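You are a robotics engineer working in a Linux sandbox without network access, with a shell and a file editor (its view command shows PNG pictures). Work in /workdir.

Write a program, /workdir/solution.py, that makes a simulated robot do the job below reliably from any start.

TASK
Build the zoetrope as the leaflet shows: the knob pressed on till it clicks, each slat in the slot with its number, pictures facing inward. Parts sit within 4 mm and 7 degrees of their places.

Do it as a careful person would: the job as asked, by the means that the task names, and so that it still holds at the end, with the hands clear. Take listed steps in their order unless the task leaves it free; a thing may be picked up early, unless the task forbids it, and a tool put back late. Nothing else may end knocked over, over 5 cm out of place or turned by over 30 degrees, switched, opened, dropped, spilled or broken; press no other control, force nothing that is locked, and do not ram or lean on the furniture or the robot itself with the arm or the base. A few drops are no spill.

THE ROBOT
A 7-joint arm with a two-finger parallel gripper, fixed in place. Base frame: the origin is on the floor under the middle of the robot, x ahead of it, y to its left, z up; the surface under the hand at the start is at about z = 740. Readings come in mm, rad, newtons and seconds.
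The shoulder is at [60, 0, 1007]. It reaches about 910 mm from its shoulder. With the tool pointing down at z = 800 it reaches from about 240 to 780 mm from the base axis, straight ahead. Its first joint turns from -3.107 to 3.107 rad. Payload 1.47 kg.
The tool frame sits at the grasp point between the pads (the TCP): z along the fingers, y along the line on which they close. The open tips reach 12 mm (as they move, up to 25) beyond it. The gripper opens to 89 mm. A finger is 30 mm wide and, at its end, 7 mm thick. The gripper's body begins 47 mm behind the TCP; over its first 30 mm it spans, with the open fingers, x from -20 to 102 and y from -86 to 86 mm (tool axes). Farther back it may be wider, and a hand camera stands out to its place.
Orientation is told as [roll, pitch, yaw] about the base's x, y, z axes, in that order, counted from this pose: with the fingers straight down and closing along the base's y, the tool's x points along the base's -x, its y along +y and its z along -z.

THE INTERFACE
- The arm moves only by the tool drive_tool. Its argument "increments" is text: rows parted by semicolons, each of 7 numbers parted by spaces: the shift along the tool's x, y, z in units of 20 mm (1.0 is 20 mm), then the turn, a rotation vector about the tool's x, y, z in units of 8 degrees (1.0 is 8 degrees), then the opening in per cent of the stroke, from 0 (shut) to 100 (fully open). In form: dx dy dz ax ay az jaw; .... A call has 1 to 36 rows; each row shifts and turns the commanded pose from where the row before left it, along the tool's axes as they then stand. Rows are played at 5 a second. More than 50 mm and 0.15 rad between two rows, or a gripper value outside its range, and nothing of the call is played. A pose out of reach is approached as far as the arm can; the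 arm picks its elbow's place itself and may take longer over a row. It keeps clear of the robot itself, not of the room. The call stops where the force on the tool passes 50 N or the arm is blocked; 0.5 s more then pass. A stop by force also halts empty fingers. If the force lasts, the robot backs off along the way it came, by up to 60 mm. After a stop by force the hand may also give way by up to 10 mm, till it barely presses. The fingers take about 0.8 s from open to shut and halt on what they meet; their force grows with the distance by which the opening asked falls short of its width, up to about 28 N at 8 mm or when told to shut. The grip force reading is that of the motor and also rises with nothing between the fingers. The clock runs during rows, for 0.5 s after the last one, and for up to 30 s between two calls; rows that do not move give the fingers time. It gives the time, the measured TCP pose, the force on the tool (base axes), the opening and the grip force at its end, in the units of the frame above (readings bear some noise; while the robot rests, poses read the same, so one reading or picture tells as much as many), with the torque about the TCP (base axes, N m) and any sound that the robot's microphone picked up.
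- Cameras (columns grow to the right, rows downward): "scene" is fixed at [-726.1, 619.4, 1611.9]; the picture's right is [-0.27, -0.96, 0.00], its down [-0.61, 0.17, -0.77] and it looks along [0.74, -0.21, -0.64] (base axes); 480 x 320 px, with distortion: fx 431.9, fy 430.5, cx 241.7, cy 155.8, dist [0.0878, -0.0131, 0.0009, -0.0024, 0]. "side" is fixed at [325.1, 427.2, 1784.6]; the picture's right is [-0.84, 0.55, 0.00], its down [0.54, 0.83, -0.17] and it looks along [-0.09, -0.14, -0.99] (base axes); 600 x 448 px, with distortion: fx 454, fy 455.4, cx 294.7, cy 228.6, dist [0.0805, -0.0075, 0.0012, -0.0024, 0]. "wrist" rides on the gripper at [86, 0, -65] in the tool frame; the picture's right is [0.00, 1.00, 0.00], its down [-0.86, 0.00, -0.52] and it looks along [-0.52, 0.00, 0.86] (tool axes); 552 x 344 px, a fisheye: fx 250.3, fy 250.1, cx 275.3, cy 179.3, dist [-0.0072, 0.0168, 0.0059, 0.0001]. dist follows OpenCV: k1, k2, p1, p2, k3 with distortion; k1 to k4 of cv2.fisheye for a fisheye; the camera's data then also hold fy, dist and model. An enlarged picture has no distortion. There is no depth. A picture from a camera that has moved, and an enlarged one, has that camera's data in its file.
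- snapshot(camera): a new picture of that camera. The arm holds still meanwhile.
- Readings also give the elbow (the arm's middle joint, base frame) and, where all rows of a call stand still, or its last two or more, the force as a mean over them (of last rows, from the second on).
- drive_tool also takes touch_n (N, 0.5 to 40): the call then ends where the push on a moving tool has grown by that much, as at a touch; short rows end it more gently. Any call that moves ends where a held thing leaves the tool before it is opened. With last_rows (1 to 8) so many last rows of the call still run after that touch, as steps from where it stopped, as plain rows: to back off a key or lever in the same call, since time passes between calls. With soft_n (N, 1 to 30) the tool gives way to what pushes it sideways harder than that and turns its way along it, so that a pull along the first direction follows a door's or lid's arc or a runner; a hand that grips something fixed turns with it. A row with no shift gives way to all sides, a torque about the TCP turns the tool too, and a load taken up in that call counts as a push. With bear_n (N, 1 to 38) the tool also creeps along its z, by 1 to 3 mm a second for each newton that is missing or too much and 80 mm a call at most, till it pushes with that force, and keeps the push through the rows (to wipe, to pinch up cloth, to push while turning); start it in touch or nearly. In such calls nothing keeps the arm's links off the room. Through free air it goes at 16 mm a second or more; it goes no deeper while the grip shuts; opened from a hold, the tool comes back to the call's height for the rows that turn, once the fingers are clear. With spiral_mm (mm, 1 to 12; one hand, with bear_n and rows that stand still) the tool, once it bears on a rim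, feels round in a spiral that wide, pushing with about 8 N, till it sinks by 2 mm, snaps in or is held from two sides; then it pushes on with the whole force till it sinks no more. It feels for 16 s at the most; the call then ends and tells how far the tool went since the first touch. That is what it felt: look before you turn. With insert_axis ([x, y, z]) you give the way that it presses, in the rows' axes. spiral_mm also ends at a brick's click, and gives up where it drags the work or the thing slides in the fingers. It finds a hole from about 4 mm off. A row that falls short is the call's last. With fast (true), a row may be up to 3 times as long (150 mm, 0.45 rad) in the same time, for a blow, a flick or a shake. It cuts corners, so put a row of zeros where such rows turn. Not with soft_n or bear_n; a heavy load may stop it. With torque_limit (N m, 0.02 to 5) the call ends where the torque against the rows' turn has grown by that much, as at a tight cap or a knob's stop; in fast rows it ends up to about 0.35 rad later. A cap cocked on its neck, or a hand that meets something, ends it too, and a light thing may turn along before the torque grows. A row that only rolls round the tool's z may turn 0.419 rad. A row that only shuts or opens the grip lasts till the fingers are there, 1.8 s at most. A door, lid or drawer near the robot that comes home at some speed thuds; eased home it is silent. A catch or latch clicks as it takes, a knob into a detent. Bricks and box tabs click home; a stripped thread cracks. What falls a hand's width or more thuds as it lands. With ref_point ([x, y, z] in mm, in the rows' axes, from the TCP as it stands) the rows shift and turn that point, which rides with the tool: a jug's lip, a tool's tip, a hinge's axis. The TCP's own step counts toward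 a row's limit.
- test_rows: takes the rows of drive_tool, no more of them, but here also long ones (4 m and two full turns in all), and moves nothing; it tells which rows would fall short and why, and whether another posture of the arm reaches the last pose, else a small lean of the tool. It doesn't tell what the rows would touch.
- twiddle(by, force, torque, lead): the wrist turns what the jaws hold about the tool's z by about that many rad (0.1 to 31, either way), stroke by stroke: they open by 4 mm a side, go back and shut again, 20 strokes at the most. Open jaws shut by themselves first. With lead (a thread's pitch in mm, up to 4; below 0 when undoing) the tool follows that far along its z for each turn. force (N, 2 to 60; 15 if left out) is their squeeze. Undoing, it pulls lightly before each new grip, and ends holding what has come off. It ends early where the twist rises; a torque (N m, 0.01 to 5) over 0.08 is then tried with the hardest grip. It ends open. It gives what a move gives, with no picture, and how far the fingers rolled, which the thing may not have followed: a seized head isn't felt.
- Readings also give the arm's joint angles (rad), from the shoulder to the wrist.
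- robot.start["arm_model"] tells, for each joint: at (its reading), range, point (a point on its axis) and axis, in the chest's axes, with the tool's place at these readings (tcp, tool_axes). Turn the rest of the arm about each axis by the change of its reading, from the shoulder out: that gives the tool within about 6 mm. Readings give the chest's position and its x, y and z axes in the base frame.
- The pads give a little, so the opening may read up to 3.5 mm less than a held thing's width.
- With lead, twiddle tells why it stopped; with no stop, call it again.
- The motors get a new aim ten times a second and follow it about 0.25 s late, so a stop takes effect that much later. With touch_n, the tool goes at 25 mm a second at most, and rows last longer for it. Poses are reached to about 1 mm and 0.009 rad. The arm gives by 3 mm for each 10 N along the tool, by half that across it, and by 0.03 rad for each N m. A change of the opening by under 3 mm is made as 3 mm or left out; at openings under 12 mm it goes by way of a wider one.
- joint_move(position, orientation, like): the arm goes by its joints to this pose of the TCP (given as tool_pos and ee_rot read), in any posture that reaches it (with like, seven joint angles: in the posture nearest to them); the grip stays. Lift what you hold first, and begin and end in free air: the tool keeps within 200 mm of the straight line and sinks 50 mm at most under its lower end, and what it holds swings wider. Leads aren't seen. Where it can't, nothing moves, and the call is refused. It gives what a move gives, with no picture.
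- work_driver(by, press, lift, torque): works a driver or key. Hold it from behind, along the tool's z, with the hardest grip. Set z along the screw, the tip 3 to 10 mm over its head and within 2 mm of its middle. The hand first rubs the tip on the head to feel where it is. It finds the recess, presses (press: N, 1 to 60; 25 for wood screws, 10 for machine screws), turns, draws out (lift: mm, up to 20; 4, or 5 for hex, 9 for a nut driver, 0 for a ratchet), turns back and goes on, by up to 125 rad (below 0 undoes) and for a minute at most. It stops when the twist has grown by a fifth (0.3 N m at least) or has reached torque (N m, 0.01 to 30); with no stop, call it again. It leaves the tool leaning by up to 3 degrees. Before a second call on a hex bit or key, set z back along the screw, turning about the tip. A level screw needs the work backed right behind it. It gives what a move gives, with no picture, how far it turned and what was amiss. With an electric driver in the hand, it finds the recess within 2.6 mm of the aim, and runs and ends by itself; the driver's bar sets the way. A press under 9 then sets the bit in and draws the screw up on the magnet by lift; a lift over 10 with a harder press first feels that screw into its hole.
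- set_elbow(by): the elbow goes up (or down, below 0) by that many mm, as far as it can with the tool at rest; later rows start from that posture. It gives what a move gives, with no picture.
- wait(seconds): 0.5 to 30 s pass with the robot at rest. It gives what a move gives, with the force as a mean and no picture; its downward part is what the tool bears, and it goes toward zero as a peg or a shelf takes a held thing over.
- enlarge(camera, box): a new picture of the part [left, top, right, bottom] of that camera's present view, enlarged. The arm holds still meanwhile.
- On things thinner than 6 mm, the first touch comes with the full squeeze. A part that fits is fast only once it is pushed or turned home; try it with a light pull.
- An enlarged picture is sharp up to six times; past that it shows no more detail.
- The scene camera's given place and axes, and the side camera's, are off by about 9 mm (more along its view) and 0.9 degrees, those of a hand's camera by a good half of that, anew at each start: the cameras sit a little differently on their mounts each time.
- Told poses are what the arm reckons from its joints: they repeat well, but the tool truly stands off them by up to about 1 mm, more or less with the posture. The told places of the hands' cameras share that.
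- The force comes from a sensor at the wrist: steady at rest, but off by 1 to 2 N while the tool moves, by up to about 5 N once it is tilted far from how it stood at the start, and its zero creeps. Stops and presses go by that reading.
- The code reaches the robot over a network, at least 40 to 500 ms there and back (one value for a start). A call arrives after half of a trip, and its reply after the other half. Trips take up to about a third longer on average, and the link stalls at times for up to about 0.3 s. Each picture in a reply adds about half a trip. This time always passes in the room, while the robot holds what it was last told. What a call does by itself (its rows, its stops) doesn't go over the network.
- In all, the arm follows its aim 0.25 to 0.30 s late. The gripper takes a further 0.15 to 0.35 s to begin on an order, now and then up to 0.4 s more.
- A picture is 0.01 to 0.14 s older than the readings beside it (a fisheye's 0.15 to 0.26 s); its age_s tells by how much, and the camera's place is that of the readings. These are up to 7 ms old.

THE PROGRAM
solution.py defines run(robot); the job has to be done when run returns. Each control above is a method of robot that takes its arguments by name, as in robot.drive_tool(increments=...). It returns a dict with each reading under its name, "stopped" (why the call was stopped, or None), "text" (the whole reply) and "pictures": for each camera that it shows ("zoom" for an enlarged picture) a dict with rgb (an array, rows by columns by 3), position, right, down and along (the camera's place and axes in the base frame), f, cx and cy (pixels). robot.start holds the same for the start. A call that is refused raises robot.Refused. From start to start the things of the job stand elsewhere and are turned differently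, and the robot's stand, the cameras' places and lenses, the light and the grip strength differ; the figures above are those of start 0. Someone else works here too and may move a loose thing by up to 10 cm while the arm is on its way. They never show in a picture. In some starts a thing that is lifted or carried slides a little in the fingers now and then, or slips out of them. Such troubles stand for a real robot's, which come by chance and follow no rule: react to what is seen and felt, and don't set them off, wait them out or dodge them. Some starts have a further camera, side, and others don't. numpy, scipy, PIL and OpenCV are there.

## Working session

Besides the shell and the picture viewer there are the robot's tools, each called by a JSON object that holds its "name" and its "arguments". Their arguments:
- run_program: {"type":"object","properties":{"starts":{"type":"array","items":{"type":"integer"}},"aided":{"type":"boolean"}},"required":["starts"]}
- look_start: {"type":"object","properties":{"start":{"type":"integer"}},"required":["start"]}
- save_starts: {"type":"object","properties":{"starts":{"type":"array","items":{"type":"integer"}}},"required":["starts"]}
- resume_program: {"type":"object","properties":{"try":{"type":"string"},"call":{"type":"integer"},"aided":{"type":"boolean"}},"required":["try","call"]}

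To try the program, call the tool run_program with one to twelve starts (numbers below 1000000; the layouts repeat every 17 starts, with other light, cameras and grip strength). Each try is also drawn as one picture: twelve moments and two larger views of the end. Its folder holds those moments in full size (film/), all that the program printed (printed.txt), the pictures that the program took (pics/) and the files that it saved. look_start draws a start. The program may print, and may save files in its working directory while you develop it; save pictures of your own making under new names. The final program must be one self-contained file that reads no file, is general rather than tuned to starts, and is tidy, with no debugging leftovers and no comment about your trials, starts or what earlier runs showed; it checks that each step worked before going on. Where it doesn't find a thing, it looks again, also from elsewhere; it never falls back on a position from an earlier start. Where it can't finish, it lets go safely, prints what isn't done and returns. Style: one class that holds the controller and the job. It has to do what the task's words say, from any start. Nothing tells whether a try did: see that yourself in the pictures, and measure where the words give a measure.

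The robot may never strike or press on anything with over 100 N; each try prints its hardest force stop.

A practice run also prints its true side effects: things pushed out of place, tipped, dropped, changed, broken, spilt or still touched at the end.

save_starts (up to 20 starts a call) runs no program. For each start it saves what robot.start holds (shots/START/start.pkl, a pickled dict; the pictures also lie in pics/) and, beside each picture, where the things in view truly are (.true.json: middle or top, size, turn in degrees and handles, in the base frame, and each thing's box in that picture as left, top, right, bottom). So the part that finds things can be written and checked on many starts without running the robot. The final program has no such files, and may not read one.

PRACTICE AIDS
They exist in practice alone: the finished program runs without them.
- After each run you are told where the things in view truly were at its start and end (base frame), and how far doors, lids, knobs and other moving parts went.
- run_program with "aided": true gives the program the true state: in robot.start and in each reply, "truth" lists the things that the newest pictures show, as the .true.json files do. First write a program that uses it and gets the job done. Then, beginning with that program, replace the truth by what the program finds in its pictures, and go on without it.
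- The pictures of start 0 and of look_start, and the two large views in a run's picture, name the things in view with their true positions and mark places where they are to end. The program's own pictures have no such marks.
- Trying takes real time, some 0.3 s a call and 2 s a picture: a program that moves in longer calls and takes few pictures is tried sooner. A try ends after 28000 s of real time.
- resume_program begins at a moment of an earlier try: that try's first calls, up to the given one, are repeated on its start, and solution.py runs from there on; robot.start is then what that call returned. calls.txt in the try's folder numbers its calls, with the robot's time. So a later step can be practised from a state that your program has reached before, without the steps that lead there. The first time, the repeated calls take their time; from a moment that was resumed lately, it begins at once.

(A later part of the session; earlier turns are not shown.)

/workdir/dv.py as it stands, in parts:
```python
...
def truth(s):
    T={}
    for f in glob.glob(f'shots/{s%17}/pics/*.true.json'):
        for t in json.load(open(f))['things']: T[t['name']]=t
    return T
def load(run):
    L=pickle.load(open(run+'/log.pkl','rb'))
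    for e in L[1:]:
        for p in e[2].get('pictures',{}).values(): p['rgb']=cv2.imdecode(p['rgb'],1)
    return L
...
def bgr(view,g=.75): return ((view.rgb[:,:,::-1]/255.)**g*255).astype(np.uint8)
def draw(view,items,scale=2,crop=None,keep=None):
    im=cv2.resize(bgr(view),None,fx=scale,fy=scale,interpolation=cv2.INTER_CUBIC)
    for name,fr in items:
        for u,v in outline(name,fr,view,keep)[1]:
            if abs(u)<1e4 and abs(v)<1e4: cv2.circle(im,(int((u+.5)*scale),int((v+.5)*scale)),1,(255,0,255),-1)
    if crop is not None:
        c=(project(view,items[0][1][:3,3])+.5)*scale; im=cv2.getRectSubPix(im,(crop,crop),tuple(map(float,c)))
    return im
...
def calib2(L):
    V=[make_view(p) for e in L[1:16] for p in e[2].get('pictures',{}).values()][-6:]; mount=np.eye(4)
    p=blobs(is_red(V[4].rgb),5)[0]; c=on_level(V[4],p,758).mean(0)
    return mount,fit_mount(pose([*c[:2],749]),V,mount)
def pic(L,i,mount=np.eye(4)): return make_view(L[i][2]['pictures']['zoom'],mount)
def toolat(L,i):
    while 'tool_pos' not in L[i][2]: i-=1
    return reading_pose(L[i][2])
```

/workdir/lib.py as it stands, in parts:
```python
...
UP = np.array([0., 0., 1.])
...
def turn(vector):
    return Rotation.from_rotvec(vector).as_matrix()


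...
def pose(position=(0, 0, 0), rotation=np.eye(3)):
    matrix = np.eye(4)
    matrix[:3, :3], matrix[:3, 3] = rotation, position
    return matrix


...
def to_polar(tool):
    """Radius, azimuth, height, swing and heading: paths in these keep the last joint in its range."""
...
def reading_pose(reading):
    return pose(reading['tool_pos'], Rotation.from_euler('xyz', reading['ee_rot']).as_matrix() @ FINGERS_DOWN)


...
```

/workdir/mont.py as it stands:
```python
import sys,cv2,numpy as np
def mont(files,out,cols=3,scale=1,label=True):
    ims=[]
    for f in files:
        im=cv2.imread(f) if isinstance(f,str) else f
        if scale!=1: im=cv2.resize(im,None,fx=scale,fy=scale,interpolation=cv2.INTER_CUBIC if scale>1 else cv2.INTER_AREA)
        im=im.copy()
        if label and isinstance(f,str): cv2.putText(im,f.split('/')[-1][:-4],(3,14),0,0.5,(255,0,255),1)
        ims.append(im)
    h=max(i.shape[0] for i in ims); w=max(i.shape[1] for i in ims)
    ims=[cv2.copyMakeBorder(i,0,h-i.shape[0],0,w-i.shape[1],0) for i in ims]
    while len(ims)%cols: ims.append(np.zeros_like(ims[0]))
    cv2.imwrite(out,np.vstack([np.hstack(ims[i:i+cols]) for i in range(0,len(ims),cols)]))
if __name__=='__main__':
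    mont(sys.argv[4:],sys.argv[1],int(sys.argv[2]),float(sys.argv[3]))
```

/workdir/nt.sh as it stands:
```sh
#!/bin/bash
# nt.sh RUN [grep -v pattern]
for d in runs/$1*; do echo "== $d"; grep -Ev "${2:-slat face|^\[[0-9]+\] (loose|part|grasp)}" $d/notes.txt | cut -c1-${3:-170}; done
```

{"name": "run_program", "arguments": {"starts": [3,13,5,4]}}

```text
start 3: the program ran to its end; ended at 590 s after 273 calls; force stops 0; side effects: zoe slat is still touched; picture: runs/013_start3/film.png
truly, at the start (base frame, mm): thrust collar middle [400.0, 623.0, 754.0], turned 7.0 degrees; ball bearing middle [170.0, 488.0, 753.0], turned 42.0 degrees; hub weight middle [103.0, 526.0, 754.0], turned -16.0 degrees; spacer sleeve middle [240.0, 383.0, 756.0], turned -13.0 degrees; slotted turntable middle [235.0, 662.0, 763.0], turned 148.0 degrees; picture slat one middle [529.0, 304.0, 789.0], turned -45.0 degrees; picture slat two middle [652.0, 337.0, 789.0], turned -45.0 degrees; picture slat three middle [406.0, 272.0, 789.0], turned -45.0 degrees; picture slat four middle [620.0, 214.0, 789.0], turned -45.0 degrees; picture slat five middle [497.0, 181.0, 789.0], turned -45.0 degrees; picture slat six middle [562.0, 427.0, 789.0], turned -45.0 degrees; picture slat seven middle [697.0, 292.0, 789.0], turned -45.0 degrees; picture slat eight middle [542.0, 136.0, 789.0], turned -45.0 degrees; picture slat nine middle [484.0, 350.0, 789.0], turned -45.0 degrees; picture slat ten middle [451.0, 227.0, 789.0], turned -45.0 degrees; picture slat eleven middle [607.0, 382.0, 789.0], turned -45.0 degrees
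truly, at the end (base frame, mm): thrust collar middle [418.0, 489.0, 788.0], turned 6.0 degrees; ball bearing middle [418.0, 489.0, 797.0], turned 22.0 degrees; hub weight middle [418.0, 489.0, 836.0], turned -44.0 degrees; spacer sleeve middle [418.0, 489.0, 848.0], turned -25.0 degrees; slotted turntable middle [418.0, 489.0, 816.0], turned -134.0 degrees; picture slat one middle [481.0, 427.0, 846.0], turned -134.0 degrees; picture slat two middle [442.0, 404.0, 846.0], turned -164.0 degrees; picture slat three middle [395.0, 403.0, 846.0], turned 166.0 degrees; picture slat four middle [361.0, 430.0, 846.0], turned 136.0 degrees; picture slat five middle [321.0, 463.0, 946.0], turned 106.0 degrees; picture slat six middle [562.0, 428.0, 789.0], turned -45.0 degrees; picture slat seven middle [698.0, 292.0, 789.0], turned -45.0 degrees; picture slat eight middle [542.0, 137.0, 789.0], turned -45.0 degrees; picture slat nine middle [484.0, 350.0, 789.0], turned -45.0 degrees; picture slat ten middle [452.0, 227.0, 789.0], turned -45.0 degrees; picture slat eleven middle [607.0, 383.0, 789.0], turned -45.0 degrees
UNFINISHED the arm cannot get to a pose that it needs real 1514 s

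start 13: the program ran to its end; ended at 843 s after 400 calls; force stops 0; side effects: none; picture: runs/013_start13/film.png
truly, at the start (base frame, mm): thrust collar middle [198.0, 358.0, 754.0], turned -121.0 degrees; ball bearing middle [404.0, 559.0, 753.0], turned 178.0 degrees; hub weight middle [88.0, 460.0, 754.0], turned 111.0 degrees; spacer sleeve middle [163.0, 486.0, 756.0], turned -130.0 degrees; slotted turntable middle [144.0, 687.0, 763.0], turned 154.0 degrees; picture slat one middle [494.0, 269.0, 789.0], turned -45.0 degrees; picture slat two middle [617.0, 301.0, 789.0], turned -45.0 degrees; picture slat three middle [371.0, 236.0, 789.0], turned -45.0 degrees; picture slat four middle [584.0, 178.0, 789.0], turned -45.0 degrees; picture slat five middle [461.0, 146.0, 789.0], turned -45.0 degrees; picture slat six middle [526.0, 392.0, 789.0], turned -45.0 degrees; picture slat seven middle [662.0, 256.0, 789.0], turned -45.0 degrees; picture slat eight middle [507.0, 101.0, 789.0], turned -45.0 degrees; picture slat nine middle [449.0, 314.0, 789.0], turned -45.0 degrees; picture slat ten middle [416.0, 191.0, 789.0], turned -45.0 degrees; picture slat eleven middle [572.0, 347.0, 789.0], turned -45.0 degrees
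truly, at the end (base frame, mm): thrust collar middle [382.0, 452.0, 788.0], turned -138.0 degrees; ball bearing middle [382.0, 453.0, 797.0], turned 159.0 degrees; hub weight middle [382.0, 452.0, 836.0], turned 73.0 degrees; spacer sleeve middle [382.0, 452.0, 848.0], turned -176.0 degrees; slotted turntable middle [382.0, 452.0, 816.0], turned -143.0 degrees; picture slat one middle [435.0, 382.0, 847.0], turned -143.0 degrees; picture slat two middle [393.0, 365.0, 847.0], turned -173.0 degrees; picture slat three middle [347.0, 372.0, 847.0], turned 157.0 degrees; picture slat four middle [311.0, 400.0, 847.0], turned 127.0 degrees; picture slat five middle [302.0, 434.0, 851.0], turned 96.0 degrees; picture slat six middle [307.0, 485.0, 847.0], turned 67.0 degrees; picture slat seven middle [330.0, 523.0, 847.0], turned 37.0 degrees; picture slat eight middle [372.0, 540.0, 847.0], turned 7.0 degrees; picture slat nine middle [415.0, 527.0, 847.0], turned -23.0 degrees; picture slat ten middle [448.0, 501.0, 847.0], turned -53.0 degrees; picture slat eleven middle [464.0, 461.0, 847.0], turned -83.0 degrees
FINISHED real 2635 s

start 5: the program ran to its end; ended at 127 s after 67 calls; force stops 0; side effects: none; picture: runs/013_start5/film.png
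truly, at the start (base frame, mm): thrust collar middle [216.0, 470.0, 754.0], turned 66.0 degrees; ball bearing middle [475.0, 629.0, 753.0], turned 10.0 degrees; hub weight middle [37.0, 648.0, 754.0], turned 64.0 degrees; spacer sleeve middle [321.0, 585.0, 756.0], turned 64.0 degrees; slotted turntable middle [243.0, 713.0, 763.0], turned 128.0 degrees; picture slat one middle [529.0, 375.0, 789.0], turned -45.0 degrees; picture slat two middle [652.0, 408.0, 789.0], turned -45.0 degrees; picture slat three middle [406.0, 342.0, 789.0], turned -45.0 degrees; picture slat four middle [620.0, 285.0, 789.0], turned -45.0 degrees; picture slat five middle [497.0, 252.0, 789.0], turned -45.0 degrees; picture slat six middle [562.0, 498.0, 789.0], turned -45.0 degrees; picture slat seven middle [697.0, 362.0, 789.0], turned -45.0 degrees; picture slat eight middle [542.0, 207.0, 789.0], turned -45.0 degrees; picture slat nine middle [484.0, 420.0, 789.0], turned -45.0 degrees; picture slat ten middle [451.0, 297.0, 789.0], turned -45.0 degrees; picture slat eleven middle [607.0, 453.0, 789.0], turned -45.0 degrees
truly, at the end (base frame, mm): thrust collar middle [417.0, 559.0, 788.0], turned 68.0 degrees; ball bearing middle [475.0, 629.0, 753.0], turned 10.0 degrees; hub weight middle [37.0, 648.0, 754.0], turned 64.0 degrees; spacer sleeve middle [321.0, 585.0, 756.0], turned 64.0 degrees; slotted turntable middle [243.0, 713.0, 763.0], turned 128.0 degrees; picture slat one middle [530.0, 375.0, 789.0], turned -45.0 degrees; picture slat two middle [653.0, 408.0, 789.0], turned -45.0 degrees; picture slat three middle [407.0, 343.0, 789.0], turned -45.0 degrees; picture slat four middle [620.0, 285.0, 789.0], turned -45.0 degrees; picture slat five middle [497.0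, 252.0, 789.0], turned -45.0 degrees; picture slat six middle [562.0, 498.0, 789.0], turned -45.0 degrees; picture slat seven middle [698.0, 363.0, 789.0], turned -45.0 degrees; picture slat eight middle [542.0, 207.0, 789.0], turned -45.0 degrees; picture slat nine middle [484.0, 421.0, 789.0], turned -45.0 degrees; picture slat ten middle [452.0, 298.0, 789.0], turned -45.0 degrees; picture slat eleven middle [607.0, 453.0, 789.0], turned -45.0 degrees
UNFINISHED no way to take the bearing real 248 s

start 4: the program ran to its end; ended at 614 s after 280 calls; force stops 0; side effects: none; picture: runs/013_start4/film.png
truly, at the start (base frame, mm): thrust collar middle [103.0, 355.0, 751.0], turned 126.0 degrees; ball bearing middle [62.0, 391.0, 749.0], turned -55.0 degrees; hub weight middle [-59.0, 622.0, 754.0], turned 21.0 degrees; spacer sleeve middle [182.0, 448.0, 756.0], turned -154.0 degrees; slotted turntable middle [106.0, 665.0, 763.0], turned -45.0 degrees; picture slat one middle [388.0, 305.0, 789.0], turned -45.0 degrees; picture slat two middle [511.0, 337.0, 789.0], turned -45.0 degrees; picture slat three middle [265.0, 272.0, 789.0], turned -45.0 degrees; picture slat four middle [479.0, 214.0, 789.0], turned -45.0 degrees; picture slat five middle [356.0, 182.0, 789.0], turned -45.0 degrees; picture slat six middle [421.0, 428.0, 789.0], turned -45.0 degrees; picture slat seven middle [556.0, 292.0, 789.0], turned -45.0 degrees; picture slat eight middle [401.0, 136.0, 789.0], turned -45.0 degrees; picture slat nine middle [343.0, 350.0, 789.0], turned -45.0 degrees; picture slat ten middle [310.0, 227.0, 789.0], turned -45.0 degrees; picture slat eleven middle [466.0, 382.0, 789.0], turned -45.0 degrees
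truly, at the end (base frame, mm): thrust collar middle [276.0, 488.0, 788.0], turned 92.0 degrees; ball bearing middle [276.0, 489.0, 797.0], turned -84.0 degrees; hub weight middle [276.0, 489.0, 836.0], turned -5.0 degrees; spacer sleeve middle [276.0, 489.0, 848.0], turned -154.0 degrees; slotted turntable middle [276.0, 489.0, 816.0], turned -134.0 degrees; picture slat one middle [335.0, 432.0, 847.0], turned -134.0 degrees; picture slat two middle [300.0, 404.0, 846.0], turned -164.0 degrees; picture slat three middle [254.0, 405.0, 846.0], turned 166.0 degrees; picture slat four middle [215.0, 425.0, 846.0], turned 136.0 degrees; picture slat five middle [295.0, 355.0, 750.0], turned 22.0 degrees; picture slat six middle [421.0, 428.0, 789.0], turned -45.0 degrees; picture slat seven middle [556.0, 292.0, 789.0], turned -45.0 degrees; picture slat eight middle [401.0, 137.0, 789.0], turned -45.0 degrees; picture slat nine middle [343.0, 350.0, 789.0], turned -45.0 degrees; picture slat ten middle [310.0, 227.0, 789.0], turned -45.0 degrees; picture slat eleven middle [466.0, 383.0, 789.0], turned -45.0 degrees
UNFINISHED the arm cannot get to a pose that it needs real 1507 s
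```

```bash
cd /workdir; ./nt.sh 013_start13 'slat face|loose|part|grasp|STOP' 130| sed -n '28,200p'
```

```text
[137] hold sleeve 0.87 0.87 [ 0.15  0.63 -0.03] [0.   0.02 0.  ]
[139] down sleeve -5.68 18.30 [0.1, -0.2, 0.5]
[142] seated sleeve 0.69 [-0.18 -0.07  0.5 ] 0.04
[149] shut knob 25.70 27.50 [0.0, -0.3, 0.6]
[152] spindle 0.73 [-0.65  0.23 -0.  ]
[152] hold knob 0.86 0.86 [-0.2   0.69  0.44] [-0.    0.02 -0.  ]
[155] down knob 0.00 0.50 [0.1, -0.1, 1.0]
[158] seated knob 0.88 [0.13 0.07 2.28] 0.07
[160] touch 10.12
[161] press 15 [ 0.71  0.7  -0.08] [-5.3, -4.6, 15.1] None
[162] press 23 [ 0.61  0.2  -1.18] [-5.7, -5.3, 21.9] None
[162] TEXT heard: snap
[165] table 0.96 [-0.15  0.7   0.  ] -0.00
[167] slat slat 1 0.82 [0.85 0.42 0.  ] [-0.4  -0.04 -0.28]
[170] shut slat 1 2.80 24.50 [0.0, -0.2, 0.4]
[173] hold slat 1 0.90 0.90 [ 0.99 -0.71  0.38] [-0.02 -0.5   0.  ]
[174] table 0.93 [-0.23 -0.62 -0.  ] -0.03
[178] touch 1.30
[178] in slat 1 -1.70 [-0.2, -0.5, 1.1]
[181] seated slat 1 0.86 [-2.44 -0.64  0.54] [0.49 0.54 0.13]
[183] slat slat 2 0.84 [ 0.98  0.54 -0.01] [ 0.53 -0.06  0.01]
[186] shut slat 2 2.80 25.40 [-1.4, -1.6, 0.6]
[189] hold slat 2 0.89 0.89 [ 0.24 -0.9   1.6 ] [-0.02 -0.79  0.  ]
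[190] table 0.93 [-0.42  0.08  0.  ] 0.96
[194] touch 2.31
[194] in slat 2 -0.69 [-0.1, -0.3, 1.0]
[197] seated slat 2 0.78 [-1.85 -0.19  0.14] [ 0.44  0.07 -0.32]
[199] slat slat 3 0.75 [0.18 0.45 0.  ] [-0.27  0.03  0.04]
[202] shut slat 3 2.80 24.90 [-0.1, -0.2, 0.3]
[205] hold slat 3 0.86 0.86 [ 0.16 -0.71 -0.8 ] [-0.02  0.05 -0.  ]
[206] table 0.91 [-0.33  0.34 -0.  ] 0.63
[210] touch 1.88
[210] in slat 3 -1.12 [0.8, -0.5, 1.1]
[213] seated slat 3 0.74 [1.93 3.33 0.39] [-5.83 -0.49 -0.78]
[215] slat slat 4 0.93 [ 0.94  0.94 -0.01] [ 0.51 -0.06  0.01]
[218] shut slat 4 2.80 24.70 [-1.0, -0.9, 0.7]
[222] hold slat 4 0.94 0.94 [ 0.94 -1.06  1.04] [ 0.06 -0.79  0.  ]
[223] table 0.90 [0.75 0.19 0.  ] -0.88
[227] touch 2.19
[227] in slat 4 -0.81 [0.0, -0.1, 1.5]
[230] seated slat 4 0.66 [0.04 1.1  0.25] [-1.58 -0.39 -0.06]
[232] slat slat 5 0.72 [-3.25  4.38 -0.04] [ 0.55 -0.03  0.01]
[235] shut slat 5 3.10 25.40 [-2.8, -2.6, 2.4]
[238] hold slat 5 0.36 0.63 [  0.19  -0.31 -10.27] [ 0.04 -0.28  0.  ]
[239] table 0.88 [-0.3   0.04 -0.  ] -0.41
[243] touch 3.44
[243] in slat 5 0.44 [0.0, -0.1, 1.0]
[246] seated slat 5 0.29 [ 2.02 -0.31 -2.02] [ 1.83 -0.14 -0.37]
[248] slat slat 6 0.60 [-0.38  1.33  0.01] [-0.35 -0.01 -0.41]
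[251] shut slat 6 2.80 24.70 [0.0, -0.3, 0.5]
[254] hold slat 6 0.73 0.73 [ 1.14  0.67 -0.83] [ 0.13 -0.36  0.  ]
[255] table 0.85 [ 0.21  0.11 -0.  ] 0.15
[259] in slat 6 -2.34 [0.3, -0.8, 2.3]
[262] seated slat 6 0.92 [-1.19 -0.37 -1.1 ] [-0.52  0.75 -0.34]
[264] slat slat 12 0.74 [-3.39  4.79 -0.02] [0.22 0.03 0.29]
[267] shut slat 12 3.10 25.40 [-3.5, -2.8, 2.6]
[270] hold slat 12 0.65 0.76 [ 0.37 -0.65 -4.23] [ 0.11 -1.05  0.  ]
[271] table 0.84 [ 0.59 -1.49 -0.  ] -0.57
[275] in slat 12 -2.26 [0.1, 1.2, 2.9]
[278] seated slat 12 0.80 [ 2.32 -1.87  0.58] [ 1.53  0.1  -1.28]
[280] slat slat 11 0.63 [0.16 0.29 0.  ] [-0.77  0.02 -1.  ]
[283] shut slat 11 2.80 24.70 [0.0, -0.6, 0.4]
[286] hold slat 11 0.86 0.86 [0.06 0.42 0.18] [0.09 0.32 0.  ]
[287] table 0.83 [-0.39 -0.03 -0.  ] -1.33
[291] in slat 11 -1.86 [0.7, 0.5, 2.3]
[294] seated slat 11 0.65 [ 0.98 -3.31  0.02] [ 5.52  0.19 -0.39]
[296] slat slat 10 0.87 [-4.4   4.6  -0.07] [ 0.9  -0.04  0.06]
[299] shut slat 10 3.10 24.70 [-2.6, -2.9, 2.5]
[302] hold slat 10 0.32 0.49 [ 0.08  0.09 -4.84] [ 0.09 -0.2   0.  ]
[303] table 0.78 [ 0.08  0.19 -0.  ] -0.82
[307] touch 14.19
[308] touch 13.99
[309] touch 13.99
[312] hold slat 10 0.32 0.45 [ 0.    0.05 -5.38] [ 0.08 -0.06 -0.  ]
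[313] table 0.80 [ 0.06 -0.07 -0.  ] -0.23
[317] touch 13.99
[318] touch 13.99
[319] touch 13.89
[322] hold slat 10 0.31 0.47 [ 0.   -0.01 -4.75] [0.04 0.15 0.  ]
[323] table 0.81 [-0.06 -0.11 -0.  ] 0.09
[327] touch 14.10
[328] touch 14.10
[329] touch 14.00
[332] hold slat 10 0.35 0.50 [ 0.07  0.31 -5.42] [ 0.09 -0.3  -0.  ]
[333] table 0.80 [ 0.08 -0.14 -0.  ] -0.21
[337] touch 4.08
[337] in slat 10 1.08 [0.1, 0.6, 1.4]
[340] seated slat 10 0.80 [ 0.59 -3.46 -0.24] [ 5.34  0.51 -1.34]
[342] slat slat 9 0.61 [-0.75 -0.11 -0.  ] [-0.37 -0.01 -0.35]
[345] shut slat 9 2.80 24.80 [-0.1, -0.1, 0.6]
[348] hold slat 9 0.77 0.77 [0.95 0.93 1.32] [0.1  0.69 0.  ]
[349] table 0.76 [0.03 0.22 0.  ] -1.22
[353] in slat 9 -1.16 [-0.2, -0.2, 3.9]
[356] seated slat 9 0.67 [-0.33 -3.22 -0.61] [ 5.58  0.8  -0.24]
[358] slat slat 8 0.84 [-4.3   4.31 -0.07] [ 1.04 -0.06  0.05]
[361] shut slat 8 3.10 24.90 [-3.2, -2.9, 2.7]
[364] hold slat 8 0.39 0.56 [ 0.58  0.97 -4.21] [-0.52 -4.17 -0.02]
[365] table 0.78 [ 0.12  0.2  -0.  ] -0.27
[369] touch 9.38
[370] touch 6.88
[371] touch 6.78
[374] hold slat 8 0.58 0.58 [ 0.99 -0.17  1.43] [0.4  0.17 0.  ]
[375] table 0.78 [ 0.19  0.01 -0.  ] -2.02
[379] touch 5.30
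[379] in slat 8 2.30 [-0.4, -0.8, 0.3]
[382] seated slat 8 0.90 [ 0.95  0.96 -0.48] [-1.84  0.61 -0.45]
[384] slat slat 7 0.81 [-3.95  5.13 -0.04] [ 0.56 -0.05 -0.24]
[387] shut slat 7 3.10 25.00 [-3.6, -3.1, 2.4]
[390] hold slat 7 0.34 0.58 [ 0.33  0.69 -1.52] [ 0.71 -8.34  0.05]
[391] table 0.73 [ 0.01  0.93 -0.  ] -1.30
[395] touch 5.75
[395] in slat 7 2.75 [-0.2, -0.7, 1.1]
[398] seated slat 7 0.93 [ 0.37  2.72 -0.19] [-5.42  0.36 -0.87]
[400] table 0.89 [-0.27 -0.69 -0.  ] -1.03
FINISHED
```

```bash
cd /workdir && ./nt.sh 013_start3 'slat face|loose|part|grasp' 190| tail -12;  ./nt.sh 013_start4 'slat face|part|STOP' 150 | tail -95 | grep -v "slat slat\|shut slat\|table"
```

```text
[248] shut slat 5 2.90 25.00 [-0.8, 0.0, -0.1]
[249] DROPPED slat 5 [497.1 183.  866.9]
[249] STOP stopped in row 4: the held thing left the tool; the commanded pose is now the measured one
[251] table 0.96 [ 0.51 -0.35 -0.  ] 0.25
[263] slat slat 5 0.70 [-0.29  0.37  0.  ] [ 1.65  0.05 -0.26]
[266] shut slat 5 2.90 24.80 [-1.2, -0.5, -0.3]
[269] hold slat 5 0.97 0.97 [ 1.11 -0.1  -0.53] [ 0.02 -0.1  -0.  ]
[270] table 0.90 [0.36 0.25 0.  ] -0.01
[271] TEXT out of reach, approached as far as the arm can: row 1 (row 1: joint 1 at its end (1 is at the shoulder); short by 18.0 mm and 0.0 rad)
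[272] TEXT out of reach, approached as far as the arm can: row 1 (row 1: joint 1 at its end (1 is at the shoulder); short by 17.0 mm and 0.0 rad)
[273] TEXT out of reach, approached as far as the arm can: row 1 (row 1: joint 1 at its end (1 is at the shoulder); short by 16.0 mm and 0.017 rad)
UNFINISHED the arm cannot get to a pose that it needs
[88] shut bearing 25.40 28.30 [0.1, 0.2, 0.1]
[91] spindle 0.67 [-0.28 -0.05  0.  ]
[91] hold bearing 0.96 0.96 [-0.49 -0.55 -0.12] [ 0.01  0.02 -0.  ]
[94] down bearing 0.00 0.50 [-0.1, 0.2, 1.6]
[97] seated bearing 0.74 [-0.06  0.75  0.67] 0.07
[99] loose sleeve 1 [182.33 447.81 756.31] 0.00 0.98 0.98
[99] grasp sleeve 1.10 lean 0.00 [464.22 776.31] [-0.    0.   60.28]
[101] loose sleeve 2 [182.55 447.7  756.35] 0.00 0.96 0.96
[101] grasp sleeve 1.05 lean 0.00 [464.17 776.35] [-0.    0.   60.31]
[104] shut sleeve 16.80 28.10 [-0.1, -0.2, 0.0]
[105] set down sleeve 0 0.00 [165.98 372.99 776.56]
[111] loose knob 1 [291.97 605.58 766.81] 0.00 0.98 0.98
[111] grasp knob 0.18 lean 0.00 [648.49 782.26] [ 0.   -0.   65.96]
[113] loose knob 2 [292.   605.56 766.81] 0.00 0.96 0.95
[113] grasp knob 0.18 lean 0.00 [648.48 782.26] [-0.    0.   65.96]
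[116] shut knob 25.70 27.90 [0.1, 0.2, 0.1]
[117] set down knob 0 0.00 [113.22 510.38 782.3 ]
[139] loose weight 1 [-59.71 621.42 754.32] 0.00 0.99 0.99
[139] grasp weight 0.94 lean 0.00 [632.85 774.74] [ 0.  -0.   4.1]
[141] loose weight 2 [-59.58 621.46 754.31] 0.00 0.97 0.95
[141] grasp weight 1.37 lean 0.00 [632.86 775.73] [-0.   -0.    4.11]
[144] shut weight 43.70 27.30 [0.1, -0.1, 0.3]
[147] spindle 0.55 [ 0.24  0.03 -0.  ]
[147] hold weight 0.89 0.89 [-0.13  0.57  0.18] [-0.    0.02  0.  ]
[150] down weight 0.00 0.50 [-0.1, -0.2, -1.3]
[153] seated weight 0.85 [0.29 0.27 0.11] 0.11
[155] loose sleeve 1 [166.1  372.87 756.31] 0.00 0.99 0.99
[155] grasp sleeve 0.92 lean 0.00 [387.67 776.31] [ 0.   -0.    0.88]
[157] loose sleeve 2 [166.01 372.96 756.29] 0.00 0.96 0.94
[157] grasp sleeve 1.00 lean 0.00 [387.74 777.29] [  0.    -0.   -14.13]
[160] shut sleeve 17.60 28.20 [0.1, -0.2, 0.3]
[163] spindle 0.85 [-0.01 -0.01 -0.  ]
[163] hold sleeve 0.89 0.89 [-0.17  0.87 -0.17] [0.   0.01 0.  ]
[166] down sleeve 0.00 0.72 [-0.2, -0.4, -0.2]
[169] seated sleeve 0.74 [-0.12  0.2  -0.66] 0.02
[171] loose knob 1 [112.81 509.68 766.81] 0.00 0.98 0.98
[171] grasp knob 0.06 lean 0.00 [512.41 782.26] [-0.    0.    5.92]
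[173] loose knob 2 [112.8  509.61 766.8 ] 0.00 0.96 0.93
[173] grasp knob 0.03 lean 0.00 [512.34 782.26] [-0.    0.    5.92]
[176] shut knob 25.70 28.20 [0.0, -0.1, 0.2]
[179] spindle 0.80 [-0.06  0.29  0.  ]
[179] hold knob 0.65 0.65 [ 0.06  1.15 -0.4 ] [-0.01 -0.01 -0.  ]
[182] down knob 0.00 0.50 [-1.0, -1.7, 3.5]
[185] seated knob 0.89 [-0.23 -0.15  2.11] 0.11
[187] touch 9.80
[188] press 15 [ 0.29  0.2  -0.4 ] [-2.9, -7.1, 15.0] None
[189] press 23 [ 0.19  0.2  -0.5 ] [-2.7, -7.1, 21.6] None
[190] press 31 [ 0.39 -0.1  -1.7 ] [-4.7, -11.9, 31.8] None
[190] TEXT heard: snap
[201] hold slat 1 0.97 0.97 [-0.04  0.68  0.61] [ 0.01 -0.66  0.  ]
[206] touch 1.63
[206] in slat 1 -1.37 [-0.1, -0.3, 0.5]
[209] seated slat 1 0.91 [-1.12 -2.46 -0.41] [ 3.59 -0.39  1.05]
[217] hold slat 2 0.85 0.85 [-1.08  0.75  1.27] [ 0.08 -0.73  0.  ]
[222] touch 1.98
[222] in slat 2 -1.02 [0.1, -0.4, 0.6]
[225] seated slat 2 0.96 [-0.9   3.9  -0.41] [-5.76 -0.17  0.44]
[233] hold slat 3 0.95 0.95 [-0.91  0.94  0.82] [-0.18  0.42  0.  ]
[238] touch 1.64
[238] in slat 3 -1.36 [0.0, -0.4, 0.7]
[241] seated slat 3 0.93 [1.11 0.96 0.52] [-0.92 -0.7  -0.06]
[250] hold slat 4 0.97 0.97 [-1.    0.18  1.53] [ 0.09 -0.94  0.  ]
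[255] touch 2.34
[255] in slat 4 -0.66 [-0.1, 0.1, 0.1]
[258] seated slat 4 0.96 [-1.75  3.15  1.11] [-5.93  0.45  0.31]
[265] DROPPED slat 5 [291.8 344.4 980.5]
[265] TEXT heard: thud
[278] TEXT out of reach, approached as far as the arm can: row 20 (row 20: the arm would meet the robot's body; short by 8.0 mm and 0.017 rad)
[279] TEXT out of reach, approached as far as the arm can: row 1 (row 1: the arm would meet the robot's body; short by 7.0 mm and 0.017 rad)
[280] TEXT out of reach, approached as far as the arm can: row 1 (row 1: the arm would meet the robot's body; short by 8.0 mm and 0.017 rad)
UNFINISHED the arm cannot get to a pose that it needs
```

```bash
cd /workdir && rm v/m.png; python3 - <<'E'
from dv import *
L=load('runs/013_start13'); mount,base=calib2(L)
T=truth(13)
ims=[]
for i,n in ((215,'four'),(232,'five'),(296,'ten'),(358,'eight')):
    t=T['picture slat '+n]; fr=pose(t['middle'],turn(-np.pi/4*UP))
    v=pic(L,i,mount)
    ims.append(draw(v,[('slat',fr)],1)[:,130:430]); print(i,to_polar(toolat(L,i)),L[i-1][2].keys() if i==215 else '')
for i in (222,238,302,364):
    ims.append(bgr(pic(L,i,mount))[:,130:430])
mont(ims,'v/m.png',4)
for r in ('013_start3','013_start4','013_start13'):
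    L=pickle.load(open('runs/'+r+'/log.pkl','rb'))
    print(r)
    for i in range(2,len(L),max(len(L)//22,1)):
        e=L[i][2]
        k=[k for k in e if 'joint' in k]
        if k: print(i,np.array(e[k[0]]),np.array(e['elbow']).round(),to_polar(reading_pose(e))[[1,5]])
E
```

```text
Traceback (most recent call last):
  File "<stdin>", line 6, in <module>
KeyError: 'middle'
```

View /workdir/v/m.png

```text
The path /workdir/v/m.png does not exist. Please provide a valid path.
```

```bash
cd /workdir && python3 - <<'E'
from dv import *
T=truth(13); print(T['picture slat four'])
L=load('runs/013_start13'); print(L[214][2].keys())
E
```

```text
{'name': 'picture slat four', 'centre': [584.0, 178.0, 789.0], 'size': [40.0, 3.0, 80.0], 'yaw': -45.0, 'tilt': 1, 'foot_top_z': [749.0, 829.0], 'box': [263, 85, 268, 105]}
dict_keys(['stopped', 'text', 't', 'tool_pos', 'ee_rot', 'wrist_force', 'mean force', 'ft_torque', 'opening', 'finger_force', 'joint angles', 'elbow', "joints allow a turn about the tool's z of", 'chest position', 'chest axes', 'pictures'])
```

```bash
cd /workdir && python3 - <<'E'
from dv import *
L=load('runs/013_start13'); mount,base=calib2(L)
T=truth(13)
ims=[]
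for i,n in ((215,'four'),(232,'five'),(296,'ten'),(358,'eight')):
    t=T['picture slat '+n]; fr=pose(t['centre'],turn(-np.pi/4*UP))
    v=pic(L,i,mount)
    ims.append(draw(v,[('slat',fr)],1)[:,130:430]); print(i,to_polar(toolat(L,i)))
for i in (222,238,302,364):
    ims.append(bgr(pic(L,i,mount))[:,130:430])
mont(ims,'v/m.png',4)
for r in ('013_start3','013_start4','013_start13'):
    L=pickle.load(open('runs/'+r+'/log.pkl','rb'))
    print(r)
    for i in list(range(2,len(L),max(len(L)//16,1)))+[len(L)-1]:
        e=L[i][2]
        if 'elbow' in e: print(i,np.array(e['joint angles']),np.array(e['elbow']).round(),to_polar(reading_pose(e))[[0,1,5]])
E
```

```text
215 [553.77   0.33 884.4   -0.     0.01   2.03]
232 [427.48   0.35 883.6    0.    -0.    -1.13]
296 [403.26   0.5  884.8    0.    -0.01  -1.28]
358 [456.53   0.23 884.9   -0.    -0.01  -1.01]
013_start3
2 [ 0.63 -0.08  0.33  2.04  0.03  0.91 -0.02] [  72.   29. 1303.] [514.1    0.96  -0.  ]
36 [-0.65 -0.29  0.73  2.68  0.97  1.22 -2.5 ] [  43.   57. 1299.] [306.19   0.55   1.38]
70 [ 0.81 -0.06  0.56  2.6   0.07  0.33 -0.04] [  58.   38. 1302.] [431.1    1.36  -0.01]
104 [ 1.24  0.54 -0.39  1.5   0.22  1.14  0.02] [ 142.  176. 1233.] [606.67   0.94  -0.15]
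138 [ 1.28 -0.32 -0.23  2.84  0.03  0.37 -0.37] [  59.  -45. 1301.] [355.87   1.1    0.3 ]
172 [ 1.06  0.52 -0.15  1.53  0.09  1.1  -0.05] [ 160.  162. 1236.] [605.91   0.94   0.  ]
189 [ 1.04  0.45 -0.32  1.41  0.14  1.29 -0.07] [ 162.  141. 1249.] [600.17   0.8   -0.01]
206 [ 1.14  0.35 -0.36  1.79  0.13  1.01  0.45] [ 139.  127. 1265.] [557.58   0.82  -0.54]
223 [ 1.19  0.29 -0.34  1.92  0.12  0.95 -2.1 ] [ 125.  115. 1274.] [527.97   0.88   2.02]
240 [ 1.8   0.42 -0.87  1.89  0.22  1.02  1.63] [  65.  155. 1261.] [524.61   0.98  -1.76]
273 [ 3.06 -0.75 -1.59  1.71 -0.76  1.45 -0.28] [ 264.   35. 1221.] [529.18   1.05   0.79]
013_start4
2 [ 0.9  -0.46  0.29  2.38  0.17  0.95 -0.14] [  -5.  -58. 1292.] [406.28   1.23   0.  ]
36 [ 0.29  0.05 -0.1   2.2   0.17  1.11 -2.63] [ 126.   14. 1297.] [404.81   0.26   2.45]
70 [ 0.61 -0.32  0.97  2.83 -1.59  0.24 -0.78] [ -17.   -1. 1295.] [351.2    1.46   2.48]
87 [ 0.79  0.14  0.88  2.64 -1.59  0.53 -0.81] [  85.   82. 1292.] [387.11   1.58   2.36]
104 [ 0.82  0.35  0.48  2.26 -0.29  0.59 -0.84] [ 141.  122. 1266.] [464.24   1.3    1.05]
121 [ 0.99  0.38  0.5   2.04 -0.26  0.78 -0.97] [ 122.  141. 1262.] [513.13   1.47   1.15]
138 [ 1.37  0.36  0.38  2.07 -0.26  0.49  0.17] [  70.  149. 1264.] [570.35   1.75   0.01]
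172 [ 1.09  0.36  0.39  2.05 -0.2   0.76  0.03] [ 111.  142. 1264.] [512.41   1.47   0.1 ]
189 [ 0.88  0.28  0.3   1.89 -0.1   0.97  0.07] [ 130.  109. 1275.] [533.36   1.15  -0.  ]
206 [ 0.9   0.21  0.1   2.01 -0.03  0.9   0.23] [ 126.   92. 1282.] [510.58   1.    -0.21]
223 [ 0.78  0.1   0.27  2.17 -0.05  0.87  0.79] [ 106.   65. 1294.] [471.74   1.04  -0.75]
240 [ 1.03 -0.03  0.09  2.15  0.01  1.02 -1.79] [  79.   41. 1301.] [450.99   1.12   1.79]
257 [ 0.98 -0.01  0.25  2.13 -0.01  1.03  2.  ] [  76.   47. 1301.] [456.91   1.22  -1.99]
274 [ 1.28  0.02  0.42  2.02 -0.27  0.61  0.49] [  54.   57. 1299.] [581.91   1.67  -0.27]
280 [ 2.79 -0.04 -0.75  2.53 -1.59  0.39  2.03] [  47.   43. 1301.] [465.52   2.    -0.53]
013_start13
2 [ 0.64 -0.32  0.25  2.27  0.11  0.92 -0.08] [  17.  -16. 1301.] [444.39   0.92  -0.  ]
52 [-0.23 -0.09  1.44  2.55  0.16  0.61 -1.54] [  54.   55. 1299.] [384.27   1.21   1.42]
102 [-1.29 -1.19  2.3   0.98  0.81  1.26 -0.5 ] [  20.  285. 1085.] [693.43   1.45   0.19]
177 [-1.37 -0.68  1.93  1.77  0.69  1.19 -0.44] [  69.  203. 1224.] [549.54   0.8   -0.01]
202 [-0.86 -0.46  1.51  2.47  0.65  0.82  0.96] [  17.  131. 1271.] [391.68   0.65  -1.44]
227 [ 0.28  0.14  0.73  2.15 -0.13  0.89  1.85] [ 126.   55. 1292.] [472.02   0.98  -1.76]
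252 [ 0.58  0.58  0.16  1.54 -0.1   1.04  1.55] [ 226.  118. 1224.] [610.22   0.7   -1.49]
277 [ 0.74  0.41  0.09  1.57 -0.03  1.15  2.66] [ 180.  115. 1254.] [590.29   0.82  -2.65]
327 [ 0.81  0.65  0.16  1.33 -0.11  1.18  1.8 ] [ 204.  164. 1210.] [639.19   0.92  -1.75]
352 [ 0.84  0.64  0.23  1.34 -0.16  1.18  1.41] [ 195.  168. 1212.] [636.09   0.99  -1.32]
377 [ 0.81  0.6   0.33  1.18 -0.12  1.43  0.95] [ 189.  161. 1221.] [619.94   1.05  -0.89]
```

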